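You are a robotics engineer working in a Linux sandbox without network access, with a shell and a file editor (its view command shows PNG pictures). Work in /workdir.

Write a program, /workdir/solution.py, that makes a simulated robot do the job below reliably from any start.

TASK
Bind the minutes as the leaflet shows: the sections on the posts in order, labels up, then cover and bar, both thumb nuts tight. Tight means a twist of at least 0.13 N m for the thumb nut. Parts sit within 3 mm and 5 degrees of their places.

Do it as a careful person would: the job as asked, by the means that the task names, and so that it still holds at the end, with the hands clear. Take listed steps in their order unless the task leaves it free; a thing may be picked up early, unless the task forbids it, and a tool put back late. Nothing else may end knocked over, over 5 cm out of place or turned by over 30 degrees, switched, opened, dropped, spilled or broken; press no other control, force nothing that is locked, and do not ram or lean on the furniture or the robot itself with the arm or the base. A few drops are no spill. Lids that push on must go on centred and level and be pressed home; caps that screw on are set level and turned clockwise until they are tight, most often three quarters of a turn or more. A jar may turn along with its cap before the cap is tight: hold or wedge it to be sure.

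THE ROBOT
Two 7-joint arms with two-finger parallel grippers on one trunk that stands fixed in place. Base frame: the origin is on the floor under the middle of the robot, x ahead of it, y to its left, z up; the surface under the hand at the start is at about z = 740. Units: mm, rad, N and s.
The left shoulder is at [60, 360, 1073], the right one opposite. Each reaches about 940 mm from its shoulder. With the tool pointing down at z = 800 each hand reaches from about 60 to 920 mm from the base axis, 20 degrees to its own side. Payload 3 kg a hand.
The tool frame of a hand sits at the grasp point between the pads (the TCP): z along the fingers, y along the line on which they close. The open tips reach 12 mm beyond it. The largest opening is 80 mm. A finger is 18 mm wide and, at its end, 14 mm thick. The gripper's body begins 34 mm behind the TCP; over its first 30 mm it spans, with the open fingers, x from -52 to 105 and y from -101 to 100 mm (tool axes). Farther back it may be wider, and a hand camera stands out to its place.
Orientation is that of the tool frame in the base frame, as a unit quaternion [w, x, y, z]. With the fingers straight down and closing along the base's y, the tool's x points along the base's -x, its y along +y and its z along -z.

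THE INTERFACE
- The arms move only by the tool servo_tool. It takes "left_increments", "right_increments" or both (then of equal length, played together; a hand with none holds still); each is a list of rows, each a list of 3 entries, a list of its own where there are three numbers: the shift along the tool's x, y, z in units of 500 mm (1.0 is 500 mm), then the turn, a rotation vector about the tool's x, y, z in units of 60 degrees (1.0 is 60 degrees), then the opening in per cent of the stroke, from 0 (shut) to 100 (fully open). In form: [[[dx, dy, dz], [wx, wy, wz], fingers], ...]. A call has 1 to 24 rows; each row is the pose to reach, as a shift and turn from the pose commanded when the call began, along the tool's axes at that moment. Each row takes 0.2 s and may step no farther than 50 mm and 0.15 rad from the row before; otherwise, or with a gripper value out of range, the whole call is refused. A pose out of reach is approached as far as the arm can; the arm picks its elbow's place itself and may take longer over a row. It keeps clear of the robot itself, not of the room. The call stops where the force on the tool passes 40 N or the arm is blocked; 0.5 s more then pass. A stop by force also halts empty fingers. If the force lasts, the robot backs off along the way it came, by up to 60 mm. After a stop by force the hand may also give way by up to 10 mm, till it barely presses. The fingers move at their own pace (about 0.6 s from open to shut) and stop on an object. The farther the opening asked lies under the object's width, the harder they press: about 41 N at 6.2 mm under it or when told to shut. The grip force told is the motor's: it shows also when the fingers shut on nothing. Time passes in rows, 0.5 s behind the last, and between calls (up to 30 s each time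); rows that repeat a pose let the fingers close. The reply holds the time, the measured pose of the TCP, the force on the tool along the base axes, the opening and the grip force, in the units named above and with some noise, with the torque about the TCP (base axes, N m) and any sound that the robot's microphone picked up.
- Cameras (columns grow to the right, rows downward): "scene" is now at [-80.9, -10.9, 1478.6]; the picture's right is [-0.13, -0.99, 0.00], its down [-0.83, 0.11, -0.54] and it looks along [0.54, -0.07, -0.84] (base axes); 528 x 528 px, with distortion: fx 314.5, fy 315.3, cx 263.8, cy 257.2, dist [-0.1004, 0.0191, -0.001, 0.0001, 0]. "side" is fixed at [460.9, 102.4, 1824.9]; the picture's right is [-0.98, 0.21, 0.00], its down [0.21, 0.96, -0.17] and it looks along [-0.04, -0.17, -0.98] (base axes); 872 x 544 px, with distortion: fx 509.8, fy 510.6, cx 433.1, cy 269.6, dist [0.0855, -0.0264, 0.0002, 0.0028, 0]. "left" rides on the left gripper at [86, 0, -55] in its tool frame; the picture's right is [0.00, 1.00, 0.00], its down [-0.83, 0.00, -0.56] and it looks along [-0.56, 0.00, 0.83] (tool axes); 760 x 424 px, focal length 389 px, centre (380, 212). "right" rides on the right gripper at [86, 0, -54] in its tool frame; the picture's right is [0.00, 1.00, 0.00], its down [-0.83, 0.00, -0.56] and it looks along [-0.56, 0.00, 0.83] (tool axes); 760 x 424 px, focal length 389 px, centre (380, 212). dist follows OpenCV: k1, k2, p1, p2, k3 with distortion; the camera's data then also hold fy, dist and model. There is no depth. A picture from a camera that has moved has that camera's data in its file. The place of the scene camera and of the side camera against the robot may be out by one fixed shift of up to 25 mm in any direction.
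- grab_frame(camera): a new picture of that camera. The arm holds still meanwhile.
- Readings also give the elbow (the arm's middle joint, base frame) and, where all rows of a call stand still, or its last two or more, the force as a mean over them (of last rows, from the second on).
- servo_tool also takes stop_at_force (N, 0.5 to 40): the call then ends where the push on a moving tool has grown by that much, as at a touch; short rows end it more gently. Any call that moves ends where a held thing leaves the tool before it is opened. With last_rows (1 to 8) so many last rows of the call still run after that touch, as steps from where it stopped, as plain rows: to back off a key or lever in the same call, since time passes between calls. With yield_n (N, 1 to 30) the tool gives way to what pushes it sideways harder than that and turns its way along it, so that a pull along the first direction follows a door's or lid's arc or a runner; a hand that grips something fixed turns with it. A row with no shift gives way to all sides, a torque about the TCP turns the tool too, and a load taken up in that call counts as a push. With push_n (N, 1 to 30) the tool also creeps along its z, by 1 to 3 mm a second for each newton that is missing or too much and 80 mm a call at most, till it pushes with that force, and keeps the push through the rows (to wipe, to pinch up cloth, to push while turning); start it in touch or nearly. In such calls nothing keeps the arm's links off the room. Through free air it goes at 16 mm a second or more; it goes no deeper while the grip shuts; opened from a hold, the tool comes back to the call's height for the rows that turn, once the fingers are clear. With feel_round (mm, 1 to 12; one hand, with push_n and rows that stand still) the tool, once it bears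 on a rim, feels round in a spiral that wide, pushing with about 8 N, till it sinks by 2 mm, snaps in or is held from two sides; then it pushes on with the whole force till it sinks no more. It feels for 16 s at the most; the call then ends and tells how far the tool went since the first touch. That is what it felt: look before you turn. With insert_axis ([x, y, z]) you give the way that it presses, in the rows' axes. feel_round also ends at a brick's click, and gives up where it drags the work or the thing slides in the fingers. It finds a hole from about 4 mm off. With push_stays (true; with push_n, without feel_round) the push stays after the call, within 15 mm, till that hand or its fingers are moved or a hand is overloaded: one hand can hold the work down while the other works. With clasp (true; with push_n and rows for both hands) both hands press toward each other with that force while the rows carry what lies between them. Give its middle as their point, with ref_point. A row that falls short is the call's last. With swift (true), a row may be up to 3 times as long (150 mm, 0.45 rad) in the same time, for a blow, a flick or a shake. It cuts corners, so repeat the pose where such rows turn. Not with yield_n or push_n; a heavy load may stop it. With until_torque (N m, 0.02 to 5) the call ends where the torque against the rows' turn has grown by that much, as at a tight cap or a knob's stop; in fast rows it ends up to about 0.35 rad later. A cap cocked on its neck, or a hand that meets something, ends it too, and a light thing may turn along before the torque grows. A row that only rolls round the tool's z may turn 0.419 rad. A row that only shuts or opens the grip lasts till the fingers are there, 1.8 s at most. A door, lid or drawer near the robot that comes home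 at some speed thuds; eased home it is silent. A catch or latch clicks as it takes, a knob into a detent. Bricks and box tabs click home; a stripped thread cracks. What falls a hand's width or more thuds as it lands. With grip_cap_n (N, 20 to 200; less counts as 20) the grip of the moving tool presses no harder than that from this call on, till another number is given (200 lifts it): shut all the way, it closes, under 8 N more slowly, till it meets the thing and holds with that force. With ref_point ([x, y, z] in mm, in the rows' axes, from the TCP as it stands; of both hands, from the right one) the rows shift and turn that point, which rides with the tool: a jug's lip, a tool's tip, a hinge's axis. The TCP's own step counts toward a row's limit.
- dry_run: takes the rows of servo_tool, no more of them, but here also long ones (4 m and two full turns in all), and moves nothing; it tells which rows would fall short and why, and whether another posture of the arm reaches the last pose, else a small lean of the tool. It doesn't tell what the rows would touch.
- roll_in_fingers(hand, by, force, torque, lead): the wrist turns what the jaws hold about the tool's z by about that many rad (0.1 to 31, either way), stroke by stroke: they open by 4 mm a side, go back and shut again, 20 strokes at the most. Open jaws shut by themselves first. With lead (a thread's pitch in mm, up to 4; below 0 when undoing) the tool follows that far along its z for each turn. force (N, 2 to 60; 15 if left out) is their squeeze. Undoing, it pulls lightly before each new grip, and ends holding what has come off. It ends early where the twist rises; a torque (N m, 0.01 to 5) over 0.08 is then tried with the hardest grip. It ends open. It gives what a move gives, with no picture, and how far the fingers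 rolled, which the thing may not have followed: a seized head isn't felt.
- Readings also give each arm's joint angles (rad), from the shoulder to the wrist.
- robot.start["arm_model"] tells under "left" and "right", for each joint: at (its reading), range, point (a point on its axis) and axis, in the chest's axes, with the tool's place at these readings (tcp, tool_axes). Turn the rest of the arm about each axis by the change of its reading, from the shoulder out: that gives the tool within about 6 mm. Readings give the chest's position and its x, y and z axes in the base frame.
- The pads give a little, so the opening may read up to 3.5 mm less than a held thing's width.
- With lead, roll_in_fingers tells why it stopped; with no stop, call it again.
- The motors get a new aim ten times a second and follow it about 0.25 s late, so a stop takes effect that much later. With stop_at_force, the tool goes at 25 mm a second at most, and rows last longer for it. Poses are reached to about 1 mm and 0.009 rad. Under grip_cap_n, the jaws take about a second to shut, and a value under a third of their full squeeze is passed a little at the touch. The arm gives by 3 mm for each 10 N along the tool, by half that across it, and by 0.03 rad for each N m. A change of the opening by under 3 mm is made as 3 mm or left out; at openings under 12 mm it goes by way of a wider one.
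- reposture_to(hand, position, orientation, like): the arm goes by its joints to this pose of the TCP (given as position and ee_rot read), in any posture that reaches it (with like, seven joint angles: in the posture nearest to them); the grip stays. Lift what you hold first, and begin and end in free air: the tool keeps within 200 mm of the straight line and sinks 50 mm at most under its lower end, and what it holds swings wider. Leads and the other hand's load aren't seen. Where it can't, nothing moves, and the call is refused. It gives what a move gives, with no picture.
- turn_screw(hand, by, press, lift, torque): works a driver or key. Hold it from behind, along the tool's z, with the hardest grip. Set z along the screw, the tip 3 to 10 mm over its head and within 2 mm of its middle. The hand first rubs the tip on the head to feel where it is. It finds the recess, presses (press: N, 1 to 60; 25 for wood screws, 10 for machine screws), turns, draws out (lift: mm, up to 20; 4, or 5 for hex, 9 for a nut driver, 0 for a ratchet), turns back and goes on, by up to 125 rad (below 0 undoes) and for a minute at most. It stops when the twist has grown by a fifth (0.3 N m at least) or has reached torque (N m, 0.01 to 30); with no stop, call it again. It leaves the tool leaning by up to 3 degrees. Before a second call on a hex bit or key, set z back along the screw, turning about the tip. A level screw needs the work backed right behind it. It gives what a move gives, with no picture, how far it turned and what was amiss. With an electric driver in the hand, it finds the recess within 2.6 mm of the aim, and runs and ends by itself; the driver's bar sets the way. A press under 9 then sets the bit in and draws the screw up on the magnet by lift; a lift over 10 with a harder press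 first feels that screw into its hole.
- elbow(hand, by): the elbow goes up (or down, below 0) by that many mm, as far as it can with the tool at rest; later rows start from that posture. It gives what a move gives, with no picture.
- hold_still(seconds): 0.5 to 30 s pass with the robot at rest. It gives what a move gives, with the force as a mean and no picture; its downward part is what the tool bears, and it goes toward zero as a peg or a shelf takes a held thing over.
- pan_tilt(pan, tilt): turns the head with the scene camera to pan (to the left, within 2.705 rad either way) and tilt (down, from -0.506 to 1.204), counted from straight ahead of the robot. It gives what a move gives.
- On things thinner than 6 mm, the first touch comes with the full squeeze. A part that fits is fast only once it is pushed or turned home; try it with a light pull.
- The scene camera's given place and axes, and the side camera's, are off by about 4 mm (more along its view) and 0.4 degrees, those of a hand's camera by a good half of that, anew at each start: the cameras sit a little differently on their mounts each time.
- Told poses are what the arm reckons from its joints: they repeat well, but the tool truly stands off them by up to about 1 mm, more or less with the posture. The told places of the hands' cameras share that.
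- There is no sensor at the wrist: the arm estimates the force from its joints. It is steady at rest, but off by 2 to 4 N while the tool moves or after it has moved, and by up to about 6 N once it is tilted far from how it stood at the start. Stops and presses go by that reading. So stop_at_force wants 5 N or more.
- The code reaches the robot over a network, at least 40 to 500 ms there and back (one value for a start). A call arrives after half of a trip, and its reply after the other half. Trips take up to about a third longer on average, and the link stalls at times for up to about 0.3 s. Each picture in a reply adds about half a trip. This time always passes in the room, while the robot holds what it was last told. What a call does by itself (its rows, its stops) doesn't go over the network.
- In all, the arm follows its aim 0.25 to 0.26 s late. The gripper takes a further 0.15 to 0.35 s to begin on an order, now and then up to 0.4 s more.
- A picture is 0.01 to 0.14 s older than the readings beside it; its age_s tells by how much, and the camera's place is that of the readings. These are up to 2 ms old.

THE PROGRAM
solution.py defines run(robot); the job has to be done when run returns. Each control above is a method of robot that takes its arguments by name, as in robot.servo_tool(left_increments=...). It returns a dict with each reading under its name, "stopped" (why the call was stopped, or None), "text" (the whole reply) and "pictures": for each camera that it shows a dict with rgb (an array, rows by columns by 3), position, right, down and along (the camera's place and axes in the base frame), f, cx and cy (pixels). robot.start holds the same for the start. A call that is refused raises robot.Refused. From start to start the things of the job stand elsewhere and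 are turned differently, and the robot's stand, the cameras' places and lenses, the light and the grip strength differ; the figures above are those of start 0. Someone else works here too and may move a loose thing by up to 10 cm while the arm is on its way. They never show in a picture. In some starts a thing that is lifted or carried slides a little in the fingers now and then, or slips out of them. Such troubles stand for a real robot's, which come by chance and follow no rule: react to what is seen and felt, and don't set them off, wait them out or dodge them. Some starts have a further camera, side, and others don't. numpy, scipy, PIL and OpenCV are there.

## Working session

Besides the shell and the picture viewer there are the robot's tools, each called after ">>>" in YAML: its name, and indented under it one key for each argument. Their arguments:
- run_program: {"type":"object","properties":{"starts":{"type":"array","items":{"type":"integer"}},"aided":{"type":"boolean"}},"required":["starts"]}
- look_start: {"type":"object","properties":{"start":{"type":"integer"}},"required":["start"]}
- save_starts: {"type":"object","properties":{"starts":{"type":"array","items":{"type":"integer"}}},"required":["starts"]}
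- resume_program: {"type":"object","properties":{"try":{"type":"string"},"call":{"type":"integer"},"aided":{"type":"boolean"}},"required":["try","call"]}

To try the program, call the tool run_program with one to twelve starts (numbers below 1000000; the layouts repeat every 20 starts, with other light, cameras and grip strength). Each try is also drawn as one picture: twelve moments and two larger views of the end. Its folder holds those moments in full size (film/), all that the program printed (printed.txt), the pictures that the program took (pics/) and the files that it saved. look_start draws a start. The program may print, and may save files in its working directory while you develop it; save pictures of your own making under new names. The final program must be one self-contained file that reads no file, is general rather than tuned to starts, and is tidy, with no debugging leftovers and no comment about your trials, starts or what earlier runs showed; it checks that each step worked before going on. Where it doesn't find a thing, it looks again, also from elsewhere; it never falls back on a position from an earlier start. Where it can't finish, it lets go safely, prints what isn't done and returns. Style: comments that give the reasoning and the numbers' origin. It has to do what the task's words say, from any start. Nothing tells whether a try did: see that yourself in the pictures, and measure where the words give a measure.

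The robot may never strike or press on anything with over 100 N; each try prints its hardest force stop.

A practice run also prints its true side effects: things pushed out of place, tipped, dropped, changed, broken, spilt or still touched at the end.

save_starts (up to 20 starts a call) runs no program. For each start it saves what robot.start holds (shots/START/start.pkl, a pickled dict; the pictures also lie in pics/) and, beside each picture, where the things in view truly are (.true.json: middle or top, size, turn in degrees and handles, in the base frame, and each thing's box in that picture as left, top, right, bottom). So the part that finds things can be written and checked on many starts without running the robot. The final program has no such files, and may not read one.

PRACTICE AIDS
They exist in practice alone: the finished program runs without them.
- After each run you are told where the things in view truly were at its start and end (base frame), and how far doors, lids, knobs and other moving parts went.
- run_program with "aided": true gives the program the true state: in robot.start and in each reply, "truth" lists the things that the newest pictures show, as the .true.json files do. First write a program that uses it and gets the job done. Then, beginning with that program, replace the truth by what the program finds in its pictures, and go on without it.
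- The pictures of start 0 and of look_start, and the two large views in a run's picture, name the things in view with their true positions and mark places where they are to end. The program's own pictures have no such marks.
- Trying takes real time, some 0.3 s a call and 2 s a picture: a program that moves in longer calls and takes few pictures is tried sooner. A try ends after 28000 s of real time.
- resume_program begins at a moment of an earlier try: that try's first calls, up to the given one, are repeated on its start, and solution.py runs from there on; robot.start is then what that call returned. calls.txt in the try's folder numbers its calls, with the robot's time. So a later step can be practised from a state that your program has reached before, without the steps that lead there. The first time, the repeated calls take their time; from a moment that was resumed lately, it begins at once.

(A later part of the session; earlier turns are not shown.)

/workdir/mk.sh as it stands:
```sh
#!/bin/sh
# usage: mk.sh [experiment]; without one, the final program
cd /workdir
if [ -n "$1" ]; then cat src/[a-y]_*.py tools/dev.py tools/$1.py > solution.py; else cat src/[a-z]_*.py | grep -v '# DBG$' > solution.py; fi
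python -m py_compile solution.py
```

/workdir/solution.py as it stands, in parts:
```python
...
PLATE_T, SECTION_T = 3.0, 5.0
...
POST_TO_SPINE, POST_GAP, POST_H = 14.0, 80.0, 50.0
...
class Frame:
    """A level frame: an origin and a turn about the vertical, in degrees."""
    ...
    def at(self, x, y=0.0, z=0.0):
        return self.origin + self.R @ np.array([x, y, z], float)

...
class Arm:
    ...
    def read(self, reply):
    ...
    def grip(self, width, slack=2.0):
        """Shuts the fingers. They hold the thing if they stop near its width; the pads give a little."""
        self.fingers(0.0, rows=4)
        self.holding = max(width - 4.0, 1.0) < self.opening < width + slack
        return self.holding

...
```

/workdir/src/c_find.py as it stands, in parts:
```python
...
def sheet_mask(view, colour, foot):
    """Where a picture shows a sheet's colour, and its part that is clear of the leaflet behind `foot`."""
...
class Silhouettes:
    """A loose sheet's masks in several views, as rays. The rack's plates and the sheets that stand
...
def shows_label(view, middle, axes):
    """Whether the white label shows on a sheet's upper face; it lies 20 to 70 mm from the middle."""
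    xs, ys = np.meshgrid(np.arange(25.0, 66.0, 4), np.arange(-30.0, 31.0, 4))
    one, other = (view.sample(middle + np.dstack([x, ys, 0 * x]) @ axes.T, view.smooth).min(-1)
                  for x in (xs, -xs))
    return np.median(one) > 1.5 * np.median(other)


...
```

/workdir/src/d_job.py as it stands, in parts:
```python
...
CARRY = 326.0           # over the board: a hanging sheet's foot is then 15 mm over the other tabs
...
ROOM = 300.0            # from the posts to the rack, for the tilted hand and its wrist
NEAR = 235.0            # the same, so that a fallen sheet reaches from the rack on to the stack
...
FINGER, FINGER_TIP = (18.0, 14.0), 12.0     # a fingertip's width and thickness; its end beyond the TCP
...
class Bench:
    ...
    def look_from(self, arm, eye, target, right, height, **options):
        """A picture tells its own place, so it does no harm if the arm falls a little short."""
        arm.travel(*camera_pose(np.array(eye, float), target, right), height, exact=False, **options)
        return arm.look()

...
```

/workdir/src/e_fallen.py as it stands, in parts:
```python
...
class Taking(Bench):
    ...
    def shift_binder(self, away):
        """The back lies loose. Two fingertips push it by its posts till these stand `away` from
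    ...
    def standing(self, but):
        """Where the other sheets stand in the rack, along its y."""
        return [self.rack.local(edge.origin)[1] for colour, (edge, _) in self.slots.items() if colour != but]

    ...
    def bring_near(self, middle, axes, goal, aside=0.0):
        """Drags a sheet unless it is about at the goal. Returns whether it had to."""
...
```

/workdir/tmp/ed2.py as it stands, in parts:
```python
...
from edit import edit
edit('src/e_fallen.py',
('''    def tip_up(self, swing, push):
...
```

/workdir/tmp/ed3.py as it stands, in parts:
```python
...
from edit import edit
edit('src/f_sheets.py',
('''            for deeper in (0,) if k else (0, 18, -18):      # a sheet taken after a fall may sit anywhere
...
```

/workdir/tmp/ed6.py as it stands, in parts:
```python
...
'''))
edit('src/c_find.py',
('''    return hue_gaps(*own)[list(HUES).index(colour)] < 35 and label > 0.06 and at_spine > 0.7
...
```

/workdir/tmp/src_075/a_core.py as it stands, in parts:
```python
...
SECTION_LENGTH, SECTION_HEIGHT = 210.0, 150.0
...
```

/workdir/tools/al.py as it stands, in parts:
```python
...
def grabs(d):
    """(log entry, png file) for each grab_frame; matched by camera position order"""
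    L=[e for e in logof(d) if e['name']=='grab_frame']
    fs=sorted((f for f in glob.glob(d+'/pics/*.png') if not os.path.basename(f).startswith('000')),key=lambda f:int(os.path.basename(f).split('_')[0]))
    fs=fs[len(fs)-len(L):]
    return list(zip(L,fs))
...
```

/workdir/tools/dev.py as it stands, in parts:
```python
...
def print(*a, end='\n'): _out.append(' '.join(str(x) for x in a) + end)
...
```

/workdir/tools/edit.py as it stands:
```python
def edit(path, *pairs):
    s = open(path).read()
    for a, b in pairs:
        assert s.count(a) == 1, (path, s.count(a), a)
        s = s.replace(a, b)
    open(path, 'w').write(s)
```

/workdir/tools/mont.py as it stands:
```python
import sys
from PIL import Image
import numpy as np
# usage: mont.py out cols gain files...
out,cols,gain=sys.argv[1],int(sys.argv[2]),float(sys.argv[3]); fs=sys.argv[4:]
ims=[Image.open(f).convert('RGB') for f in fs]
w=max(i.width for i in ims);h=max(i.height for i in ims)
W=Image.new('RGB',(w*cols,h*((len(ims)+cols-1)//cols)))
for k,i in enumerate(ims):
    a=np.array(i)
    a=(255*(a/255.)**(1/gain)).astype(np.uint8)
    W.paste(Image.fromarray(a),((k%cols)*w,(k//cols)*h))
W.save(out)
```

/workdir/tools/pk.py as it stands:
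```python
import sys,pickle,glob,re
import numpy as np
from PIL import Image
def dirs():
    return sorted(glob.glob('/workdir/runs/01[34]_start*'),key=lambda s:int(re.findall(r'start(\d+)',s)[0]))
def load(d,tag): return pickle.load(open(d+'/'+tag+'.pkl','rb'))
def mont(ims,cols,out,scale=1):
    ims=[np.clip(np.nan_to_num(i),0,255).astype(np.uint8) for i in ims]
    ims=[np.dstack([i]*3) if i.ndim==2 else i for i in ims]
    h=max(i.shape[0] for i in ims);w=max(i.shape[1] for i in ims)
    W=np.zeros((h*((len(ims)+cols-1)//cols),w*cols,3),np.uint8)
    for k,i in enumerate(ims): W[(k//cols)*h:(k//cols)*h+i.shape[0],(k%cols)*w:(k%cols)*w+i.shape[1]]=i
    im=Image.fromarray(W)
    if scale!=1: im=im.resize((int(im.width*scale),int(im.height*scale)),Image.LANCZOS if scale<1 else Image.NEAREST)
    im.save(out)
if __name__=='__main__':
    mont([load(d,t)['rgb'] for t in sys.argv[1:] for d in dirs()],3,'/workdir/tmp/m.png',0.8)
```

```bash
cd /workdir; cat > tmp/v8.py <<'EOF'
import sys; sys.path.insert(0,'tools')
from al import *
fs=[]
for D in ('093_start487','095_start497','095_start499','084_start429','092_start447','084_start424'):
    G=grabs('runs/'+D)
    for (e,f),(e2,f2) in zip(G,G[1:]):
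        if 'pick_nut' in e['where'] and 'right_nut' in e2['where']: fs.append(f); break
print(fs)
os.system('python tools/mont.py tmp/m.png 2 1.0 '+' '.join(fs))
EOF
python tmp/v8.py
```

```text
['runs/093_start487/pics/030_left.png', 'runs/095_start497/pics/030_left.png', 'runs/095_start499/pics/030_left.png', 'runs/084_start429/pics/030_left.png', 'runs/092_start447/pics/286_left.png', 'runs/084_start424/pics/044_left.png']
```

View /workdir/tmp/m.png

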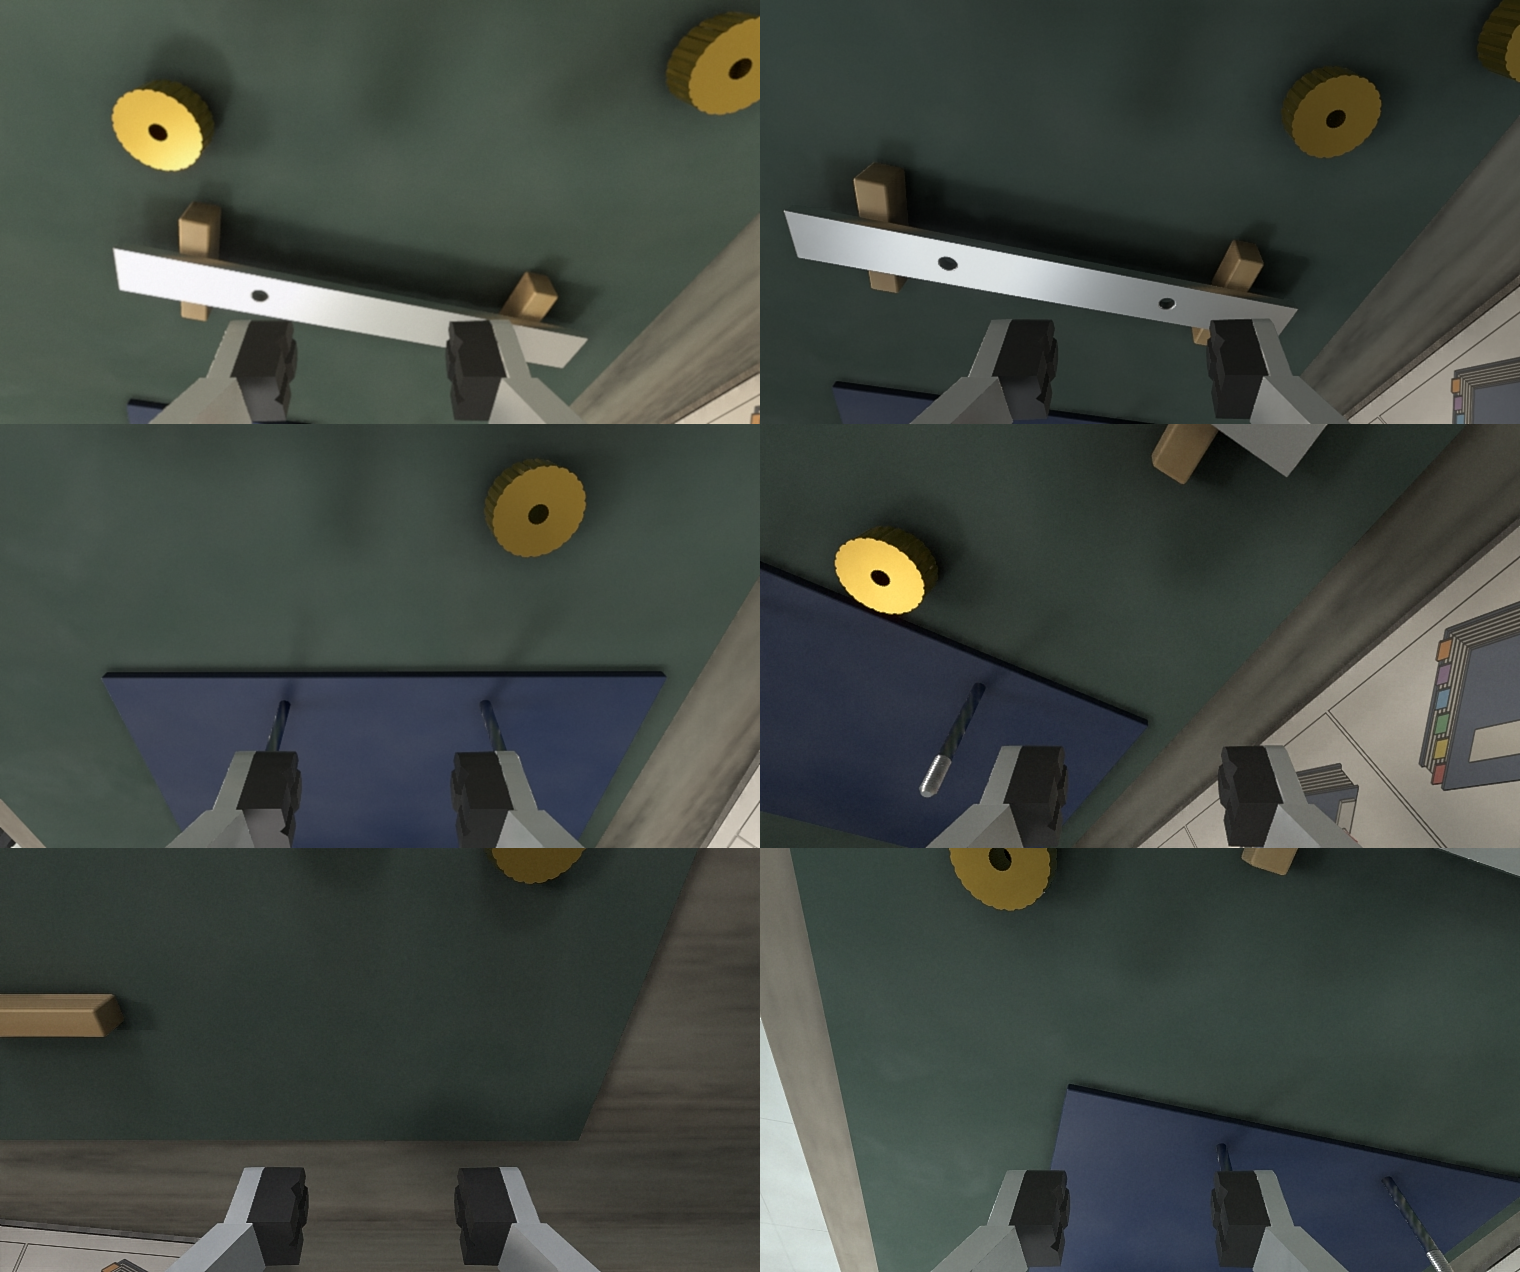

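```bash
cd /workdir; ./mk.sh && awk 'length>110{print FNR": "length": "$0}' solution.py; python - <<'EOF'
import ast,re,collections
src=open('/workdir/solution.py').read(); t=ast.parse(src)
loads=collections.Counter()
for n in ast.walk(t):
    if isinstance(n,ast.Name) and isinstance(n.ctx,ast.Load): loads[n.id]+=1
    if isinstance(n,ast.Attribute) and isinstance(n.ctx,ast.Load): loads[n.attr]+=1
for n in ast.walk(t):
    if isinstance(n,(ast.FunctionDef,ast.ClassDef)) and not loads[n.name]: print('def',n.name)
    if isinstance(n,ast.Attribute) and isinstance(n.ctx,ast.Store) and not loads[n.attr]: print('attr',n.attr)
    if isinstance(n,ast.alias) and not loads[n.asname or n.name]: print('import',n.name)
for n in t.body:
    if isinstance(n,ast.Assign):
        for m in ast.walk(n):
            if isinstance(m,ast.Name) and isinstance(m.ctx,ast.Store) and not loads[m.id]: print('const',m.id)
for f in ast.walk(t):
    if isinstance(f,ast.FunctionDef):
        L={m.id for m in ast.walk(f) if isinstance(m,ast.Name) and isinstance(m.ctx,ast.Load)}
        S={m.id for m in ast.walk(f) if isinstance(m,ast.Name) and isinstance(m.ctx,ast.Store)}|{a.arg for a in f.args.args}
        if S-L-{'_','self'}: print(f.name,S-L-{'_','self'})
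print(len(src.split('\n')), re.findall(r'print\(.*',src))
EOF
```

```text
598: 112:         self.rack, self.eyes, self.rays, self.seen = rack, np.array(eyes), np.vstack(rays), np.concatenate(seen)
923: 111:             view = self.look_from(self.left, P.at(x, y, 130), P.at(0, -12), P.R @ [y, -x, 0], P.origin[2] + 45,
1079: 112:         rim = self.rim + SECTION_HEIGHT * (out - self.out) + SECTION_T * np.sin(np.radians(rise)) * self.outward
1080: 111:         return rim - squeeze * (rise < 20) * out + (depth - FINGER_TIP) * R[:, 2] - 40 * lean @ self.outward, R
1131: 112:             view = self.look_from(self.right, guess.at(x, 0, 255), guess.at(5), guess.R @ Y, self.floor + CARRY)
1175: 114:                     poses = [(middle, axes, np.mean([shows_label(view, middle, axes) for view, _ in seen]) > 0.3)]
1178: 116:         shapes = Silhouettes(views, [sheet_mask(view, colour, foot) for view in views], rack, self.standing(colour))
1202: 113:         """Two fingertips press on a sheet, `aside` from its middle, and take that middle to the frame `goal`."""
1285: 116:         if self.bring_near(middle, axes, Frame(P.at(0, y), P.yaw)) or self.shift_binder(ROOM if label_up else NEAR):
1303: 111:         y, aside = max(RACK_FACE + 28, nearest + 2 * half - 3) - half, 0.0      # it overhangs by 28 mm or more
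1422: 111:         for _ in range(3 if abs(grip[0]) < POST_GAP / 3 else 0):    # held further out, it would tip off a post
def __init__
def __init__
def __init__
def __init__
def __init__
def __init__
1847 ['print("The minutes are bound and both thumb nuts are tight.")', 'print(f"Stopped: {why}. Not done: {\', \'.join(undone)}.")', 'print(f"The hands may not be clear: {why}.")']
```

```bash
cd /workdir; cat > tmp/ed7.py <<'EOF'
import sys; sys.path.insert(0,'tools')
from edit import edit
edit('src/c_find.py',
('''        self.rack, self.eyes, self.rays, self.seen = rack, np.array(eyes), np.vstack(rays), np.concatenate(seen)
''','''        self.rack, self.seen = rack, np.concatenate(seen)
        self.eyes, self.rays = np.array(eyes), np.vstack(rays)
'''))
edit('src/d_job.py',
('''            view = self.look_from(self.left, P.at(x, y, 130), P.at(0, -12), P.R @ [y, -x, 0], P.origin[2] + 45,
                                  settle=3)
''','''            view = self.look_from(self.left, P.at(x, y, 130), P.at(0, -12), P.R @ [y, -x, 0],
                                  P.origin[2] + 45, settle=3)
'''))
edit('src/e_fallen.py',
('''        rim = self.rim + SECTION_HEIGHT * (out - self.out) + SECTION_T * np.sin(np.radians(rise)) * self.outward
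        return rim - squeeze * (rise < 20) * out + (depth - FINGER_TIP) * R[:, 2] - 40 * lean @ self.outward, R
''','''        rim = self.rim + SECTION_HEIGHT * (out - self.out) - squeeze * (rise < 20) * out
        rim += SECTION_T * np.sin(np.radians(rise)) * self.outward
        return rim + (depth - FINGER_TIP) * R[:, 2] - 40 * lean @ self.outward, R
'''),
('''            view = self.look_from(self.right, guess.at(x, 0, 255), guess.at(5), guess.R @ Y, self.floor + CARRY)
''','''            view = self.look_from(self.right, guess.at(x, 0, 255), guess.at(5), guess.R @ Y,
                                  self.floor + CARRY)
'''),
('''                    poses = [(middle, axes, np.mean([shows_label(view, middle, axes) for view, _ in seen]) > 0.3)]
''','''                    labels = [shows_label(view, middle, axes) for view, _ in seen]
                    poses = [(middle, axes, np.mean(labels) > 0.3)]
'''),
('''        shapes = Silhouettes(views, [sheet_mask(view, colour, foot) for view in views], rack, self.standing(colour))
''','''        masks = [sheet_mask(view, colour, foot) for view in views]
        shapes = Silhouettes(views, masks, rack, self.standing(colour))
'''),
('''"""Two fingertips press on a sheet, `aside` from its middle, and take that middle to the frame `goal`."""''',
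 '''"""Two fingertips press on a sheet, `aside` from its middle, and take the middle to `goal`."""'''),
('''        if self.bring_near(middle, axes, Frame(P.at(0, y), P.yaw)) or self.shift_binder(ROOM if label_up else NEAR):
            return None
''','''        away = ROOM if label_up else NEAR
        if self.bring_near(middle, axes, Frame(P.at(0, y), P.yaw)) or self.shift_binder(away):
            return None
'''),
('''0.0      # it overhangs by 28 mm or more''','''0.0  # it overhangs by 28 mm or more'''))
edit('src/f_sheets.py',
('''        for _ in range(3 if abs(grip[0]) < POST_GAP / 3 else 0):    # held further out, it would tip off a post
''','''        for _ in range(3 if abs(grip[0]) < POST_GAP / 3 else 0):    # held further out, it tips off a post
'''))
EOF
python tmp/ed7.py; ./mk.sh && awk 'length>110{print FNR": "length": "$0}' solution.py; ./mk.sh x6 && echo BUILT
```

```text
BUILT
```

>>> run_program:
  starts: [503,504,505,506,507,508,509,510,511,512,513,514]

```text
start 503: the program ran to its end; ended at 860 s after 395 calls; force stops 0; side effects: none; picture: runs/096_start503/film.png
truly, at the start (base frame, mm): orange section middle [408.0, -218.0, 829.0], turned 44.0 degrees; purple section middle [408.0, -335.0, 829.0], turned 43.0 degrees; blue section middle [408.0, -140.0, 829.0], turned 43.0 degrees; green section middle [408.0, -257.0, 829.0], turned 42.0 degrees; yellow section middle [408.0, -179.0, 829.0], turned 41.0 degrees; red section middle [408.0, -296.0, 829.0], turned 40.0 degrees; binder cover middle [408.0, -374.0, 825.0], turned -57.0 degrees; clamp bar middle [418.0, 210.0, 763.0], turned -90.0 degrees; thumb nut middle [295.0, 331.0, 756.0], turned 95.0 degrees; thumb nut middle [404.0, 149.0, 756.0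], turned -96.0 degrees; binder back middle [423.0, 20.0, 774.0], turned -90.0 degrees; binder leaflet middle [673.0, 7.0, 873.0], turned -93.0 degrees; binding board middle [388.0, 0.0, 764.0], turned -90.0 degrees; white plug middle [585.0, -554.0, 747.0], turned -90.0 degrees; white lead middle [494.0, -590.0, 743.0]; loudspeaker middle [713.0, -550.0, 816.0], turned -90.0 degrees
truly, at the end (base frame, mm): orange section middle [422.0, 17.0, 755.0], turned -90.0 degrees; purple section middle [423.0, 17.0, 760.0], turned -90.0 degrees; blue section middle [423.0, 17.0, 765.0], turned -90.0 degrees; green section middle [423.0, 17.0, 770.0], turned -90.0 degrees; yellow section middle [422.0, 17.0, 775.0], turned -90.0 degrees; red section middle [423.0, 17.0, 780.0], turned -90.0 degrees; binder cover middle [422.0, 23.0, 784.0], turned -90.0 degrees; clamp bar middle [423.0, 85.0, 787.0], turned -90.0 degrees; thumb nut middle [382.0, 85.0, 796.0], turned -82.0 degrees; thumb nut middle [462.0, 86.0, 796.0], turned 36.0 degrees; white lead middle [494.0, -590.0, 743.0]; white plug middle [585.0, -554.0, 747.0], turned -90.0 degrees; white plug middle [585.0, -626.0, 747.0], turned -90.0 degrees; loudspeaker middle [713.0, -550.0, 816.0], turned -90.0 degrees
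DONE [] slips 0 hookfails 0

start 504: the program ran to its end; ended at 689 s after 392 calls; force stops 0; side effects: none; picture: runs/096_start504/film.png
truly, at the start (base frame, mm): orange section middle [508.0, -268.0, 829.0], turned 35.0 degrees; purple section middle [508.0, -385.0, 829.0], turned 35.0 degrees; blue section middle [508.0, -190.0, 829.0], turned 34.0 degrees; green section middle [508.0, -307.0, 829.0], turned 34.0 degrees; yellow section middle [508.0, -229.0, 829.0], turned 33.0 degrees; red section middle [508.0, -346.0, 829.0], turned 32.0 degrees; binder cover middle [508.0, -424.0, 825.0], turned -51.0 degrees; clamp bar middle [518.0, 160.0, 763.0], turned -90.0 degrees; thumb nut middle [635.0, 107.0, 756.0], turned 123.0 degrees; thumb nut middle [435.0, 78.0, 756.0], turned 126.0 degrees; binder back middle [523.0, -30.0, 774.0], turned -90.0 degrees; binding board middle [488.0, -50.0, 764.0], turned -90.0 degrees; binder leaflet middle [777.0, -3.0, 873.0], turned -86.0 degrees; white lead middle [594.0, -640.0, 743.0]; white plug middle [685.0, -604.0, 747.0], turned -90.0 degrees; white plug middle [685.0, -676.0, 747.0], turned -90.0 degrees
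truly, at the end (base frame, mm): orange section middle [524.0, -35.0, 755.0], turned -90.0 degrees; purple section middle [524.0, -35.0, 760.0], turned -90.0 degrees; blue section middle [524.0, -35.0, 765.0], turned -90.0 degrees; green section middle [524.0, -35.0, 770.0], turned -90.0 degrees; yellow section middle [524.0, -35.0, 775.0], turned -90.0 degrees; red section middle [523.0, -35.0, 780.0], turned -90.0 degrees; binder cover middle [524.0, -30.0, 784.0], turned -90.0 degrees; clamp bar middle [524.0, 32.0, 787.0], turned -89.0 degrees; thumb nut middle [483.0, 32.0, 796.0], turned -28.0 degrees; thumb nut middle [563.0, 33.0, 796.0], turned -68.0 degrees; white lead middle [594.0, -640.0, 743.0]
DONE [] slips 0 hookfails 0

start 505: the program ran to its end; ended at 684 s after 388 calls; force stops 0; side effects: none; picture: runs/096_start505/film.png
truly, at the start (base frame, mm): orange section middle [558.0, -168.0, 829.0], turned 41.0 degrees; purple section middle [558.0, -285.0, 829.0], turned 40.0 degrees; blue section middle [558.0, -90.0, 829.0], turned 39.0 degrees; green section middle [558.0, -207.0, 829.0], turned 39.0 degrees; yellow section middle [558.0, -129.0, 829.0], turned 38.0 degrees; red section middle [558.0, -246.0, 829.0], turned 37.0 degrees; binder cover middle [558.0, -324.0, 825.0], turned -57.0 degrees; clamp bar middle [568.0, 260.0, 763.0], turned -90.0 degrees; thumb nut middle [589.0, 191.0, 756.0], turned -16.0 degrees; thumb nut middle [439.0, 163.0, 756.0], turned -99.0 degrees; binder back middle [573.0, 70.0, 774.0], turned -90.0 degrees; binder leaflet middle [858.0, -2.0, 873.0], turned -83.0 degrees; binding board middle [538.0, 50.0, 764.0], turned -90.0 degrees; white lead middle [644.0, -540.0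, 743.0]; white plug middle [735.0, -504.0, 747.0], turned -90.0 degrees
truly, at the end (base frame, mm): orange section middle [574.0, 64.0, 755.0], turned -90.0 degrees; purple section middle [574.0, 64.0, 760.0], turned -90.0 degrees; blue section middle [574.0, 64.0, 765.0], turned -90.0 degrees; green section middle [574.0, 64.0, 770.0], turned -90.0 degrees; yellow section middle [573.0, 64.0, 775.0], turned -90.0 degrees; red section middle [573.0, 64.0, 780.0], turned -90.0 degrees; binder cover middle [574.0, 69.0, 784.0], turned -90.0 degrees; clamp bar middle [574.0, 132.0, 787.0], turned -90.0 degrees; thumb nut middle [534.0, 132.0, 796.0], turned 168.0 degrees; thumb nut middle [614.0, 132.0, 796.0], turned 39.0 degrees; white lead middle [644.0, -540.0, 743.0]
DONE [] slips 0 hookfails 0

start 506: the program ran to its end; ended at 1132 s after 608 calls; force stops 0; side effects: none; picture: runs/096_start506/film.png
truly, at the start (base frame, mm): orange section middle [458.0, -318.0, 829.0], turned 31.0 degrees; purple section middle [458.0, -435.0, 829.0], turned 31.0 degrees; blue section middle [458.0, -240.0, 829.0], turned 30.0 degrees; green section middle [458.0, -357.0, 829.0], turned 30.0 degrees; yellow section middle [458.0, -279.0, 829.0], turned 29.0 degrees; red section middle [458.0, -396.0, 829.0], turned 29.0 degrees; binder cover middle [458.0, -474.0, 825.0], turned -45.0 degrees; clamp bar middle [468.0, 110.0, 763.0], turned -90.0 degrees; thumb nut middle [573.0, 180.0, 756.0], turned -161.0 degrees; thumb nut middle [557.0, 43.0, 756.0], turned -68.0 degrees; binder leaflet middle [741.0, 5.0, 873.0], turned -92.0 degrees; binder back middle [473.0, -80.0, 774.0], turned -90.0 degrees; binding board middle [438.0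, -100.0, 764.0], turned -90.0 degrees; white lead middle [544.0, -690.0, 743.0]; white plug middle [635.0, -654.0, 747.0], turned -90.0 degrees
truly, at the end (base frame, mm): orange section middle [473.0, -87.0, 755.0], turned -90.0 degrees; purple section middle [473.0, -87.0, 760.0], turned -90.0 degrees; blue section middle [472.0, -87.0, 765.0], turned -90.0 degrees; green section middle [473.0, -87.0, 770.0], turned -90.0 degrees; yellow section middle [472.0, -87.0, 775.0], turned -90.0 degrees; red section middle [472.0, -87.0, 780.0], turned -90.0 degrees; binder cover middle [473.0, -82.0, 784.0], turned -90.0 degrees; clamp bar middle [474.0, -20.0, 787.0], turned -90.0 degrees; thumb nut middle [433.0, -19.0, 796.0], turned 14.0 degrees; thumb nut middle [513.0, -19.0, 796.0], turned 7.0 degrees; white lead middle [544.0, -690.0, 743.0]; white plug middle [635.0, -654.0, 747.0], turned -90.0 degrees; white plug middle [635.0, -726.0, 747.0], turned -90.0 degrees
DONE ['purple@80', 'purple@101', 'green@195', 'yellow@254'] slips 6 hookfails 0

start 507: the program ran to its end; ended at 667 s after 381 calls; force stops 0; side effects: none; picture: runs/096_start507/film.png
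truly, at the start (base frame, mm): orange section middle [608.0, -268.0, 829.0], turned 37.0 degrees; purple section middle [608.0, -385.0, 829.0], turned 36.0 degrees; blue section middle [608.0, -190.0, 829.0], turned 36.0 degrees; green section middle [608.0, -307.0, 829.0], turned 35.0 degrees; yellow section middle [608.0, -229.0, 829.0], turned 34.0 degrees; red section middle [608.0, -346.0, 829.0], turned 34.0 degrees; binder cover middle [608.0, -424.0, 825.0], turned -49.0 degrees; clamp bar middle [618.0, 160.0, 763.0], turned -90.0 degrees; thumb nut middle [689.0, 273.0, 756.0], turned 86.0 degrees; thumb nut middle [606.0, 212.0, 756.0], turned 91.0 degrees; binder back middle [623.0, -30.0, 774.0], turned -90.0 degrees; binding board middle [588.0, -50.0, 764.0], turned -90.0 degrees
truly, at the end (base frame, mm): orange section middle [624.0, -37.0, 755.0], turned -91.0 degrees; purple section middle [624.0, -36.0, 760.0], turned -91.0 degrees; blue section middle [624.0, -36.0, 765.0], turned -91.0 degrees; green section middle [625.0, -36.0, 770.0], turned -91.0 degrees; yellow section middle [624.0, -36.0, 775.0], turned -91.0 degrees; red section middle [625.0, -36.0, 780.0], turned -91.0 degrees; binder cover middle [625.0, -31.0, 784.0], turned -91.0 degrees; clamp bar middle [625.0, 31.0, 787.0], turned -91.0 degrees; thumb nut middle [585.0, 32.0, 796.0], turned -81.0 degrees; thumb nut middle [665.0, 31.0, 796.0], turned -143.0 degrees
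DONE [] slips 0 hookfails 0

start 508: the program ran to its end; ended at 823 s after 422 calls; force stops 0; side effects: none; picture: runs/096_start508/film.png
truly, at the start (base frame, mm): orange section middle [608.0, -218.0, 829.0], turned 38.0 degrees; purple section middle [608.0, -335.0, 829.0], turned 38.0 degrees; blue section middle [608.0, -140.0, 829.0], turned 37.0 degrees; green section middle [608.0, -257.0, 829.0], turned 37.0 degrees; yellow section middle [608.0, -179.0, 829.0], turned 36.0 degrees; red section middle [608.0, -296.0, 829.0], turned 35.0 degrees; binder cover middle [608.0, -374.0, 825.0], turned -49.0 degrees; clamp bar middle [618.0, 210.0, 763.0], turned -90.0 degrees; thumb nut middle [561.0, 369.0, 756.0], turned -43.0 degrees; thumb nut middle [708.0, 307.0, 756.0], turned -145.0 degrees; binder back middle [623.0, 20.0, 774.0], turned -90.0 degrees; binder leaflet middle [910.0, 56.0, 873.0], turned -97.0 degrees; binding board middle [588.0, 0.0, 764.0], turned -90.0 degrees
truly, at the end (base frame, mm): orange section middle [625.0, 18.0, 755.0], turned -91.0 degrees; purple section middle [625.0, 18.0, 760.0], turned -91.0 degrees; blue section middle [624.0, 18.0, 765.0], turned -91.0 degrees; green section middle [624.0, 18.0, 770.0], turned -91.0 degrees; yellow section middle [624.0, 18.0, 775.0], turned -91.0 degrees; red section middle [625.0, 18.0, 780.0], turned -91.0 degrees; binder cover middle [625.0, 24.0, 784.0], turned -91.0 degrees; clamp bar middle [625.0, 86.0, 787.0], turned -91.0 degrees; thumb nut middle [665.0, 86.0, 796.0], turned 73.0 degrees; thumb nut middle [585.0, 87.0, 796.0], turned 12.0 degrees
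DONE ['navy@194'] slips 2 hookfails 0

start 509: the program ran to its end; ended at 875 s after 479 calls; force stops 0; side effects: none; picture: runs/096_start509/film.png
truly, at the start (base frame, mm): orange section middle [608.0, -268.0, 829.0], turned 33.0 degrees; purple section middle [608.0, -385.0, 829.0], turned 32.0 degrees; blue section middle [608.0, -190.0, 829.0], turned 31.0 degrees; green section middle [608.0, -307.0, 829.0], turned 31.0 degrees; yellow section middle [608.0, -229.0, 829.0], turned 31.0 degrees; red section middle [608.0, -346.0, 829.0], turned 30.0 degrees; binder cover middle [608.0, -424.0, 825.0], turned -46.0 degrees; clamp bar middle [618.0, 160.0, 763.0], turned -90.0 degrees; thumb nut middle [713.0, 313.0, 756.0], turned 110.0 degrees; thumb nut middle [698.0, 95.0, 756.0], turned -105.0 degrees; binder back middle [623.0, -30.0, 774.0], turned -90.0 degrees; binding board middle [588.0, -50.0, 764.0], turned -90.0 degrees
truly, at the end (base frame, mm): orange section middle [626.0, -36.0, 755.0], turned -90.0 degrees; purple section middle [625.0, -36.0, 760.0], turned -90.0 degrees; blue section middle [626.0, -36.0, 765.0], turned -90.0 degrees; green section middle [626.0, -36.0, 770.0], turned -90.0 degrees; yellow section middle [625.0, -36.0, 775.0], turned -90.0 degrees; red section middle [625.0, -36.0, 780.0], turned -90.0 degrees; binder cover middle [625.0, -30.0, 784.0], turned -90.0 degrees; clamp bar middle [626.0, 32.0, 787.0], turned -90.0 degrees; thumb nut middle [585.0, 33.0, 796.0], turned -58.0 degrees; thumb nut middle [665.0, 33.0, 796.0], turned 32.0 degrees
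DONE ['yellow@158', 'yellow@182', 'yellow@205'] slips 1 hookfails 0

start 510: the program ran to its end; ended at 666 s after 383 calls; force stops 0; side effects: none; picture: runs/096_start510/film.png
truly, at the start (base frame, mm): orange section middle [408.0, -118.0, 829.0], turned 40.0 degrees; purple section middle [408.0, -235.0, 829.0], turned 39.0 degrees; blue section middle [408.0, -40.0, 829.0], turned 39.0 degrees; green section middle [408.0, -157.0, 829.0], turned 38.0 degrees; yellow section middle [408.0, -79.0, 829.0], turned 37.0 degrees; red section middle [408.0, -196.0, 829.0], turned 37.0 degrees; binder cover middle [408.0, -274.0, 825.0], turned -53.0 degrees; clamp bar middle [418.0, 310.0, 763.0], turned -90.0 degrees; thumb nut middle [382.0, 487.0, 756.0], turned -36.0 degrees; thumb nut middle [418.0, 257.0, 756.0], turned 144.0 degrees; binder leaflet middle [668.0, 167.0, 873.0], turned -90.0 degrees; binding board middle [388.0, 100.0, 764.0], turned -90.0 degrees; loudspeaker middle [713.0, -450.0, 816.0], turned -90.0 degrees; white plug middle [585.0, -454.0, 747.0], turned -90.0 degrees; binder back middle [423.0, 120.0, 774.0], turned -90.0 degrees; white lead middle [494.0, -490.0, 743.0]
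truly, at the end (base frame, mm): orange section middle [426.0, 114.0, 755.0], turned -90.0 degrees; purple section middle [426.0, 114.0, 760.0], turned -90.0 degrees; blue section middle [426.0, 115.0, 765.0], turned -90.0 degrees; green section middle [427.0, 115.0, 770.0], turned -90.0 degrees; yellow section middle [427.0, 115.0, 775.0], turned -90.0 degrees; red section middle [426.0, 114.0, 780.0], turned -90.0 degrees; binder cover middle [427.0, 120.0, 784.0], turned -90.0 degrees; clamp bar middle [426.0, 182.0, 787.0], turned -90.0 degrees; thumb nut middle [386.0, 183.0, 796.0], turned 160.0 degrees; thumb nut middle [466.0, 182.0, 796.0], turned -78.0 degrees; white lead middle [494.0, -490.0, 743.0]; white plug middle [585.0, -454.0, 747.0], turned -90.0 degrees; white plug middle [585.0, -526.0, 747.0], turned -90.0 degrees; loudspeaker middle [713.0, -450.0, 816.0], turned -90.0 degrees
DONE [] slips 0 hookfails 0

start 511: the program ran to its end; ended at 843 s after 401 calls; force stops 0; side effects: none; picture: runs/096_start511/film.png
truly, at the start (base frame, mm): orange section middle [458.0, -118.0, 829.0], turned 40.0 degrees; purple section middle [458.0, -235.0, 829.0], turned 40.0 degrees; blue section middle [458.0, -40.0, 829.0], turned 39.0 degrees; green section middle [458.0, -157.0, 829.0], turned 38.0 degrees; yellow section middle [458.0, -79.0, 829.0], turned 38.0 degrees; red section middle [458.0, -196.0, 829.0], turned 37.0 degrees; binder cover middle [458.0, -274.0, 825.0], turned -53.0 degrees; clamp bar middle [468.0, 310.0, 763.0], turned -90.0 degrees; thumb nut middle [560.0, 374.0, 756.0], turned 86.0 degrees; thumb nut middle [341.0, 393.0, 756.0], turned 44.0 degrees; binder leaflet middle [741.0, 137.0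, 873.0], turned -91.0 degrees; binder back middle [473.0, 120.0, 774.0], turned -90.0 degrees; binding board middle [438.0, 100.0, 764.0], turned -90.0 degrees; white plug middle [635.0, -454.0, 747.0], turned -90.0 degrees; white lead middle [544.0, -490.0, 743.0]; loudspeaker middle [763.0, -450.0, 816.0], turned -90.0 degrees
truly, at the end (base frame, mm): orange section middle [474.0, 115.0, 755.0], turned -90.0 degrees; purple section middle [474.0, 115.0, 760.0], turned -90.0 degrees; blue section middle [473.0, 115.0, 765.0], turned -90.0 degrees; green section middle [474.0, 115.0, 770.0], turned -90.0 degrees; yellow section middle [474.0, 115.0, 775.0], turned -90.0 degrees; red section middle [473.0, 114.0, 780.0], turned -90.0 degrees; binder cover middle [474.0, 121.0, 784.0], turned -90.0 degrees; clamp bar middle [473.0, 183.0, 787.0], turned -90.0 degrees; thumb nut middle [433.0, 183.0, 796.0], turned -86.0 degrees; thumb nut middle [513.0, 183.0, 796.0], turned -179.0 degrees; white lead middle [544.0, -490.0, 743.0]; white plug middle [635.0, -454.0, 747.0], turned -90.0 degrees; white plug middle [635.0, -526.0, 747.0], turned -90.0 degrees
DONE ['purple@66'] slips 1 hookfails 0

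start 512: the program ran to its end; ended at 1150 s after 625 calls; force stops 0; side effects: none; picture: runs/096_start512/film.png
truly, at the start (base frame, mm): orange section middle [458.0, -268.0, 829.0], turned 47.0 degrees; purple section middle [458.0, -385.0, 829.0], turned 46.0 degrees; blue section middle [458.0, -190.0, 829.0], turned 45.0 degrees; green section middle [458.0, -307.0, 829.0], turned 44.0 degrees; yellow section middle [458.0, -229.0, 829.0], turned 43.0 degrees; red section middle [458.0, -346.0, 829.0], turned 42.0 degrees; binder cover middle [458.0, -424.0, 825.0], turned -58.0 degrees; clamp bar middle [468.0, 160.0, 763.0], turned -90.0 degrees; thumb nut middle [337.0, 107.0, 756.0], turned 180.0 degrees; thumb nut middle [425.0, 349.0, 756.0], turned 108.0 degrees; binder leaflet middle [752.0, -51.0, 873.0], turned -91.0 degrees; binder back middle [473.0, -30.0, 774.0], turned -90.0 degrees; binding board middle [438.0, -50.0, 764.0], turned -90.0 degrees; white lead middle [544.0, -640.0, 743.0]; white plug middle [635.0, -604.0, 747.0], turned -90.0 degrees
truly, at the end (base frame, mm): orange section middle [475.0, -32.0, 755.0], turned -89.0 degrees; purple section middle [475.0, -32.0, 760.0], turned -89.0 degrees; blue section middle [475.0, -33.0, 765.0], turned -89.0 degrees; green section middle [476.0, -33.0, 770.0], turned -89.0 degrees; yellow section middle [476.0, -33.0, 775.0], turned -89.0 degrees; red section middle [475.0, -32.0, 780.0], turned -89.0 degrees; binder cover middle [476.0, -26.0, 784.0], turned -89.0 degrees; clamp bar middle [474.0, 36.0, 787.0], turned -89.0 degrees; thumb nut middle [514.0, 37.0, 796.0], turned 136.0 degrees; thumb nut middle [434.0, 36.0, 796.0], turned -45.0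 degrees; white lead middle [544.0, -640.0, 743.0]; white plug middle [635.0, -604.0, 747.0], turned -90.0 degrees; white plug middle [635.0, -676.0, 747.0], turned -90.0 degrees
DONE ['navy@207', 'navy@228', 'navy@249', 'navy@271', 'navy@315', 'navy@336', 'navy@357', 'navy@379'] slips 3 hookfails 0

start 513: the program ran to its end; ended at 722 s after 370 calls; force stops 0; side effects: none; picture: runs/096_start513/film.png
truly, at the start (base frame, mm): orange section middle [508.0, -218.0, 829.0], turned 40.0 degrees; purple section middle [508.0, -335.0, 829.0], turned 40.0 degrees; blue section middle [508.0, -140.0, 829.0], turned 39.0 degrees; green section middle [508.0, -257.0, 829.0], turned 38.0 degrees; yellow section middle [508.0, -179.0, 829.0], turned 38.0 degrees; red section middle [508.0, -296.0, 829.0], turned 37.0 degrees; binder cover middle [508.0, -374.0, 825.0], turned -51.0 degrees; clamp bar middle [518.0, 210.0, 763.0], turned -90.0 degrees; thumb nut middle [565.0, 365.0, 756.0], turned 37.0 degrees; thumb nut middle [466.0, 359.0, 756.0], turned 124.0 degrees; binder back middle [523.0, 20.0, 774.0], turned -90.0 degrees; binding board middle [488.0, 0.0, 764.0], turned -90.0 degrees; binder leaflet middle [812.0, -15.0, 873.0], turned -80.0 degrees; white plug middle [685.0, -554.0, 747.0], turned -90.0 degrees; white lead middle [594.0, -590.0, 743.0]; white plug middle [685.0, -626.0, 747.0], turned -90.0 degrees
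truly, at the end (base frame, mm): orange section middle [522.0, 15.0, 755.0], turned -89.0 degrees; purple section middle [522.0, 15.0, 760.0], turned -89.0 degrees; blue section middle [522.0, 15.0, 765.0], turned -89.0 degrees; green section middle [521.0, 15.0, 770.0], turned -89.0 degrees; yellow section middle [522.0, 15.0, 775.0], turned -89.0 degrees; red section middle [522.0, 15.0, 780.0], turned -89.0 degrees; binder cover middle [522.0, 20.0, 784.0], turned -89.0 degrees; clamp bar middle [521.0, 83.0, 787.0], turned -89.0 degrees; thumb nut middle [481.0, 82.0, 796.0], turned -133.0 degrees; thumb nut middle [561.0, 83.0, 796.0], turned -110.0 degrees; white lead middle [594.0, -590.0, 743.0]
DONE [] slips 0 hookfails 0

start 514: the program ran to its end; ended at 693 s after 381 calls; force stops 0; side effects: none; picture: runs/096_start514/film.png
truly, at the start (base frame, mm): orange section middle [508.0, -218.0, 829.0], turned 44.0 degrees; purple section middle [508.0, -335.0, 829.0], turned 43.0 degrees; blue section middle [508.0, -140.0, 829.0], turned 42.0 degrees; green section middle [508.0, -257.0, 829.0], turned 41.0 degrees; yellow section middle [508.0, -179.0, 829.0], turned 41.0 degrees; red section middle [508.0, -296.0, 829.0], turned 40.0 degrees; binder cover middle [508.0, -374.0, 825.0], turned -58.0 degrees; clamp bar middle [518.0, 210.0, 763.0], turned -90.0 degrees; thumb nut middle [500.0, 163.0, 756.0], turned 88.0 degrees; thumb nut middle [390.0, 218.0, 756.0], turned -43.0 degrees; binder back middle [523.0, 20.0, 774.0], turned -90.0 degrees; binding board middle [488.0, 0.0, 764.0], turned -90.0 degrees; binder leaflet middle [771.0, -19.0, 873.0], turned -90.0 degrees; white lead middle [594.0, -590.0, 743.0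]; white plug middle [685.0, -554.0, 747.0], turned -90.0 degrees
truly, at the end (base frame, mm): orange section middle [523.0, 18.0, 755.0], turned -89.0 degrees; purple section middle [523.0, 18.0, 760.0], turned -89.0 degrees; blue section middle [523.0, 18.0, 765.0], turned -89.0 degrees; green section middle [523.0, 18.0, 770.0], turned -89.0 degrees; yellow section middle [522.0, 17.0, 775.0], turned -89.0 degrees; red section middle [523.0, 17.0, 780.0], turned -89.0 degrees; binder cover middle [523.0, 23.0, 784.0], turned -89.0 degrees; clamp bar middle [522.0, 85.0, 787.0], turned -89.0 degrees; thumb nut middle [562.0, 86.0, 796.0], turned -131.0 degrees; thumb nut middle [482.0, 85.0, 796.0], turned 153.0 degrees; white lead middle [594.0, -590.0, 743.0]
DONE [] slips 0 hookfails 0
```

```bash
cd /workdir; awk '/STEP the sections/{p=1} /STEP the cover/{p=0} p' runs/096_start512/out.txt | grep -v -E "^posts|saved|in rack" | cut -c1-130; grep -h "^above" runs/096*/out.txt | awk '{gsub(/[\[\]]/," "); printf "%.1f ", sqrt($2*$2+$3*$3)}'; echo; grep -h "^sunk" runs/096*/out.txt | awk '{gsub(/[\[\]]/," "); printf "%.1f/%.0f ", sqrt($2*$2+$3*$3),$4}'; grep -c "^felt" runs/096*/out.txt | grep -v ":0"
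```

```text
STEP the sections 197
edge [ 0. -1.  0.] 0.7
!! 206 carry stopped in row 10 (right hand): the held thing left the tool; the commanded pose is now th []
sheet 3 [ 16.88 181.95  35.69] [ 1.   -0.04  0.  ] [-0.   -0.01  1.  ] 0.94
label up False
off [ 0.4 36.  -2. ]
!! 226 drag stopped in row 4 (left hand): the force on the tool changed by as much as was asked; the c []
sheet 3 [ 18.21 134.3   28.62] [ 1.   -0.08  0.  ] [-0.03 -0.33  0.94] 0.89
label up False
off [  2.5 -11.5  -4.2]
!! 247 drag stopped in row 5 (left hand): the force on the tool changed by as much as was asked; the c []
!! 248 drag stopped in row 3 (left hand): the force on the tool changed by as much as was asked; the c []
sheet 3 [ 16.23 141.78  31.21] [ 1.   -0.04  0.02] [-0.03 -0.34  0.94] 0.9
label up False
off [ 0.5 -4.2 -1.7]
sheet 3 [19.19 78.86 29.89] [ 1.   -0.07  0.01] [-0.03 -0.35  0.94] 0.92
label up False
off [ 0.5 -6.9 -4.1]
down [-0.26  8.13 -1.26] [ 0.4  2.5 -1.3] (np.float64(30.0), 35) (np.float64(11.080236392954916), 15)
touch None [ -0.06 -38.77  -0.06] [-1.   4.8 -0.5]
tipped 5.2 [ 0.4  4.8 -2. ]
!! 315 carry stopped in row 3 (right hand): the held thing left the tool; the commanded pose is now the []
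sheet 3 [  2.76 157.98  36.09] [ 1.   -0.01  0.  ] [-0.    0.01  1.  ] 0.94
label up False
off [-15.8  15.9  -0.9]
!! 334 drag stopped in row 5 (left hand): the force on the tool changed by as much as was asked; the c []
sheet 3 [ 18.66 131.23  28.72] [ 1.   -0.06  0.  ] [-0.02 -0.33  0.94] 0.87
label up False
off [ -0.1 -10.7  -3.9]
!! 355 drag stopped in row 5 (left hand): the force on the tool changed by as much as was asked; the c []
sheet 3 [ 17.11 137.8   31.18] [ 1.   -0.02  0.02] [-0.02 -0.34  0.94] 0.89
label up False
off [-1.7 -4.2 -1.7]
sheet 3 [19.62 77.67 29.56] [ 1.   -0.05  0.  ] [-0.02 -0.34  0.94] 0.91
label up False
off [-0.4 -7.4 -3.7]
down [-0.08  7.67 -0.45] [ 0.1  2.  -0.4] (np.float64(30.0), 35) (np.float64(10.897410321331549), 15)
touch None [ -0.38 -39.13   0.75] [ 0.9  3.8 -0.4]
tipped 5.9 [ 1.7  4.5 -3.6]
holes [ -7.2 -21.3  28.3] [ -7.2 -13.3   8.3] 0.62 0.44 [ 3.5  0.1 -1.7]
holes [-0.7  2.1  4.5] [-0.7  1.1  0.5] 0.55 0.61 [ 1.9 -1.3  0.7]
holes [-0.5 -0.2 -2.9] [-0.5  1.6  0. ] 0.08 0.65 [4.7 3.9 0.7]
flat [-0.08  0.17] 0.2 1.0
0.2 0.1 0.6 0.0 0.5 0.1 0.6 0.3 0.3 0.1 0.3 0.6 0.3 0.3 0.4 0.2 0.8 0.2 1.2 0.6 1.2 0.3 0.2 0.7 1.0 0.4 0.1 0.5 0.5 1.1 0.6 0.8 0.5 0.3 0.3 1.0 
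0.3/-4 0.3/-5 0.5/-4 0.4/-4 0.2/-5 0.8/-5 0.5/-4 0.3/-5 0.7/-5 0.4/-4 0.7/-5 0.2/-2 0.4/-4 0.4/-5 0.3/-5 0.5/-5 0.6/-5 0.8/-5 0.5/-4 0.1/-2 0.6/-4 0.5/-4 0.4/-4 0.8/-4 0.5/-4 0.2/-5 0.1/-4 0.4/-4 0.7/-2 0.5/-5 0.3/-4 0.3/-5 0.3/-5 0.2/-4 0.5/-5 0.2/-5 runs/096_start506/out.txt:1
runs/096_start509/out.txt:1
runs/096_start512/out.txt:1
```

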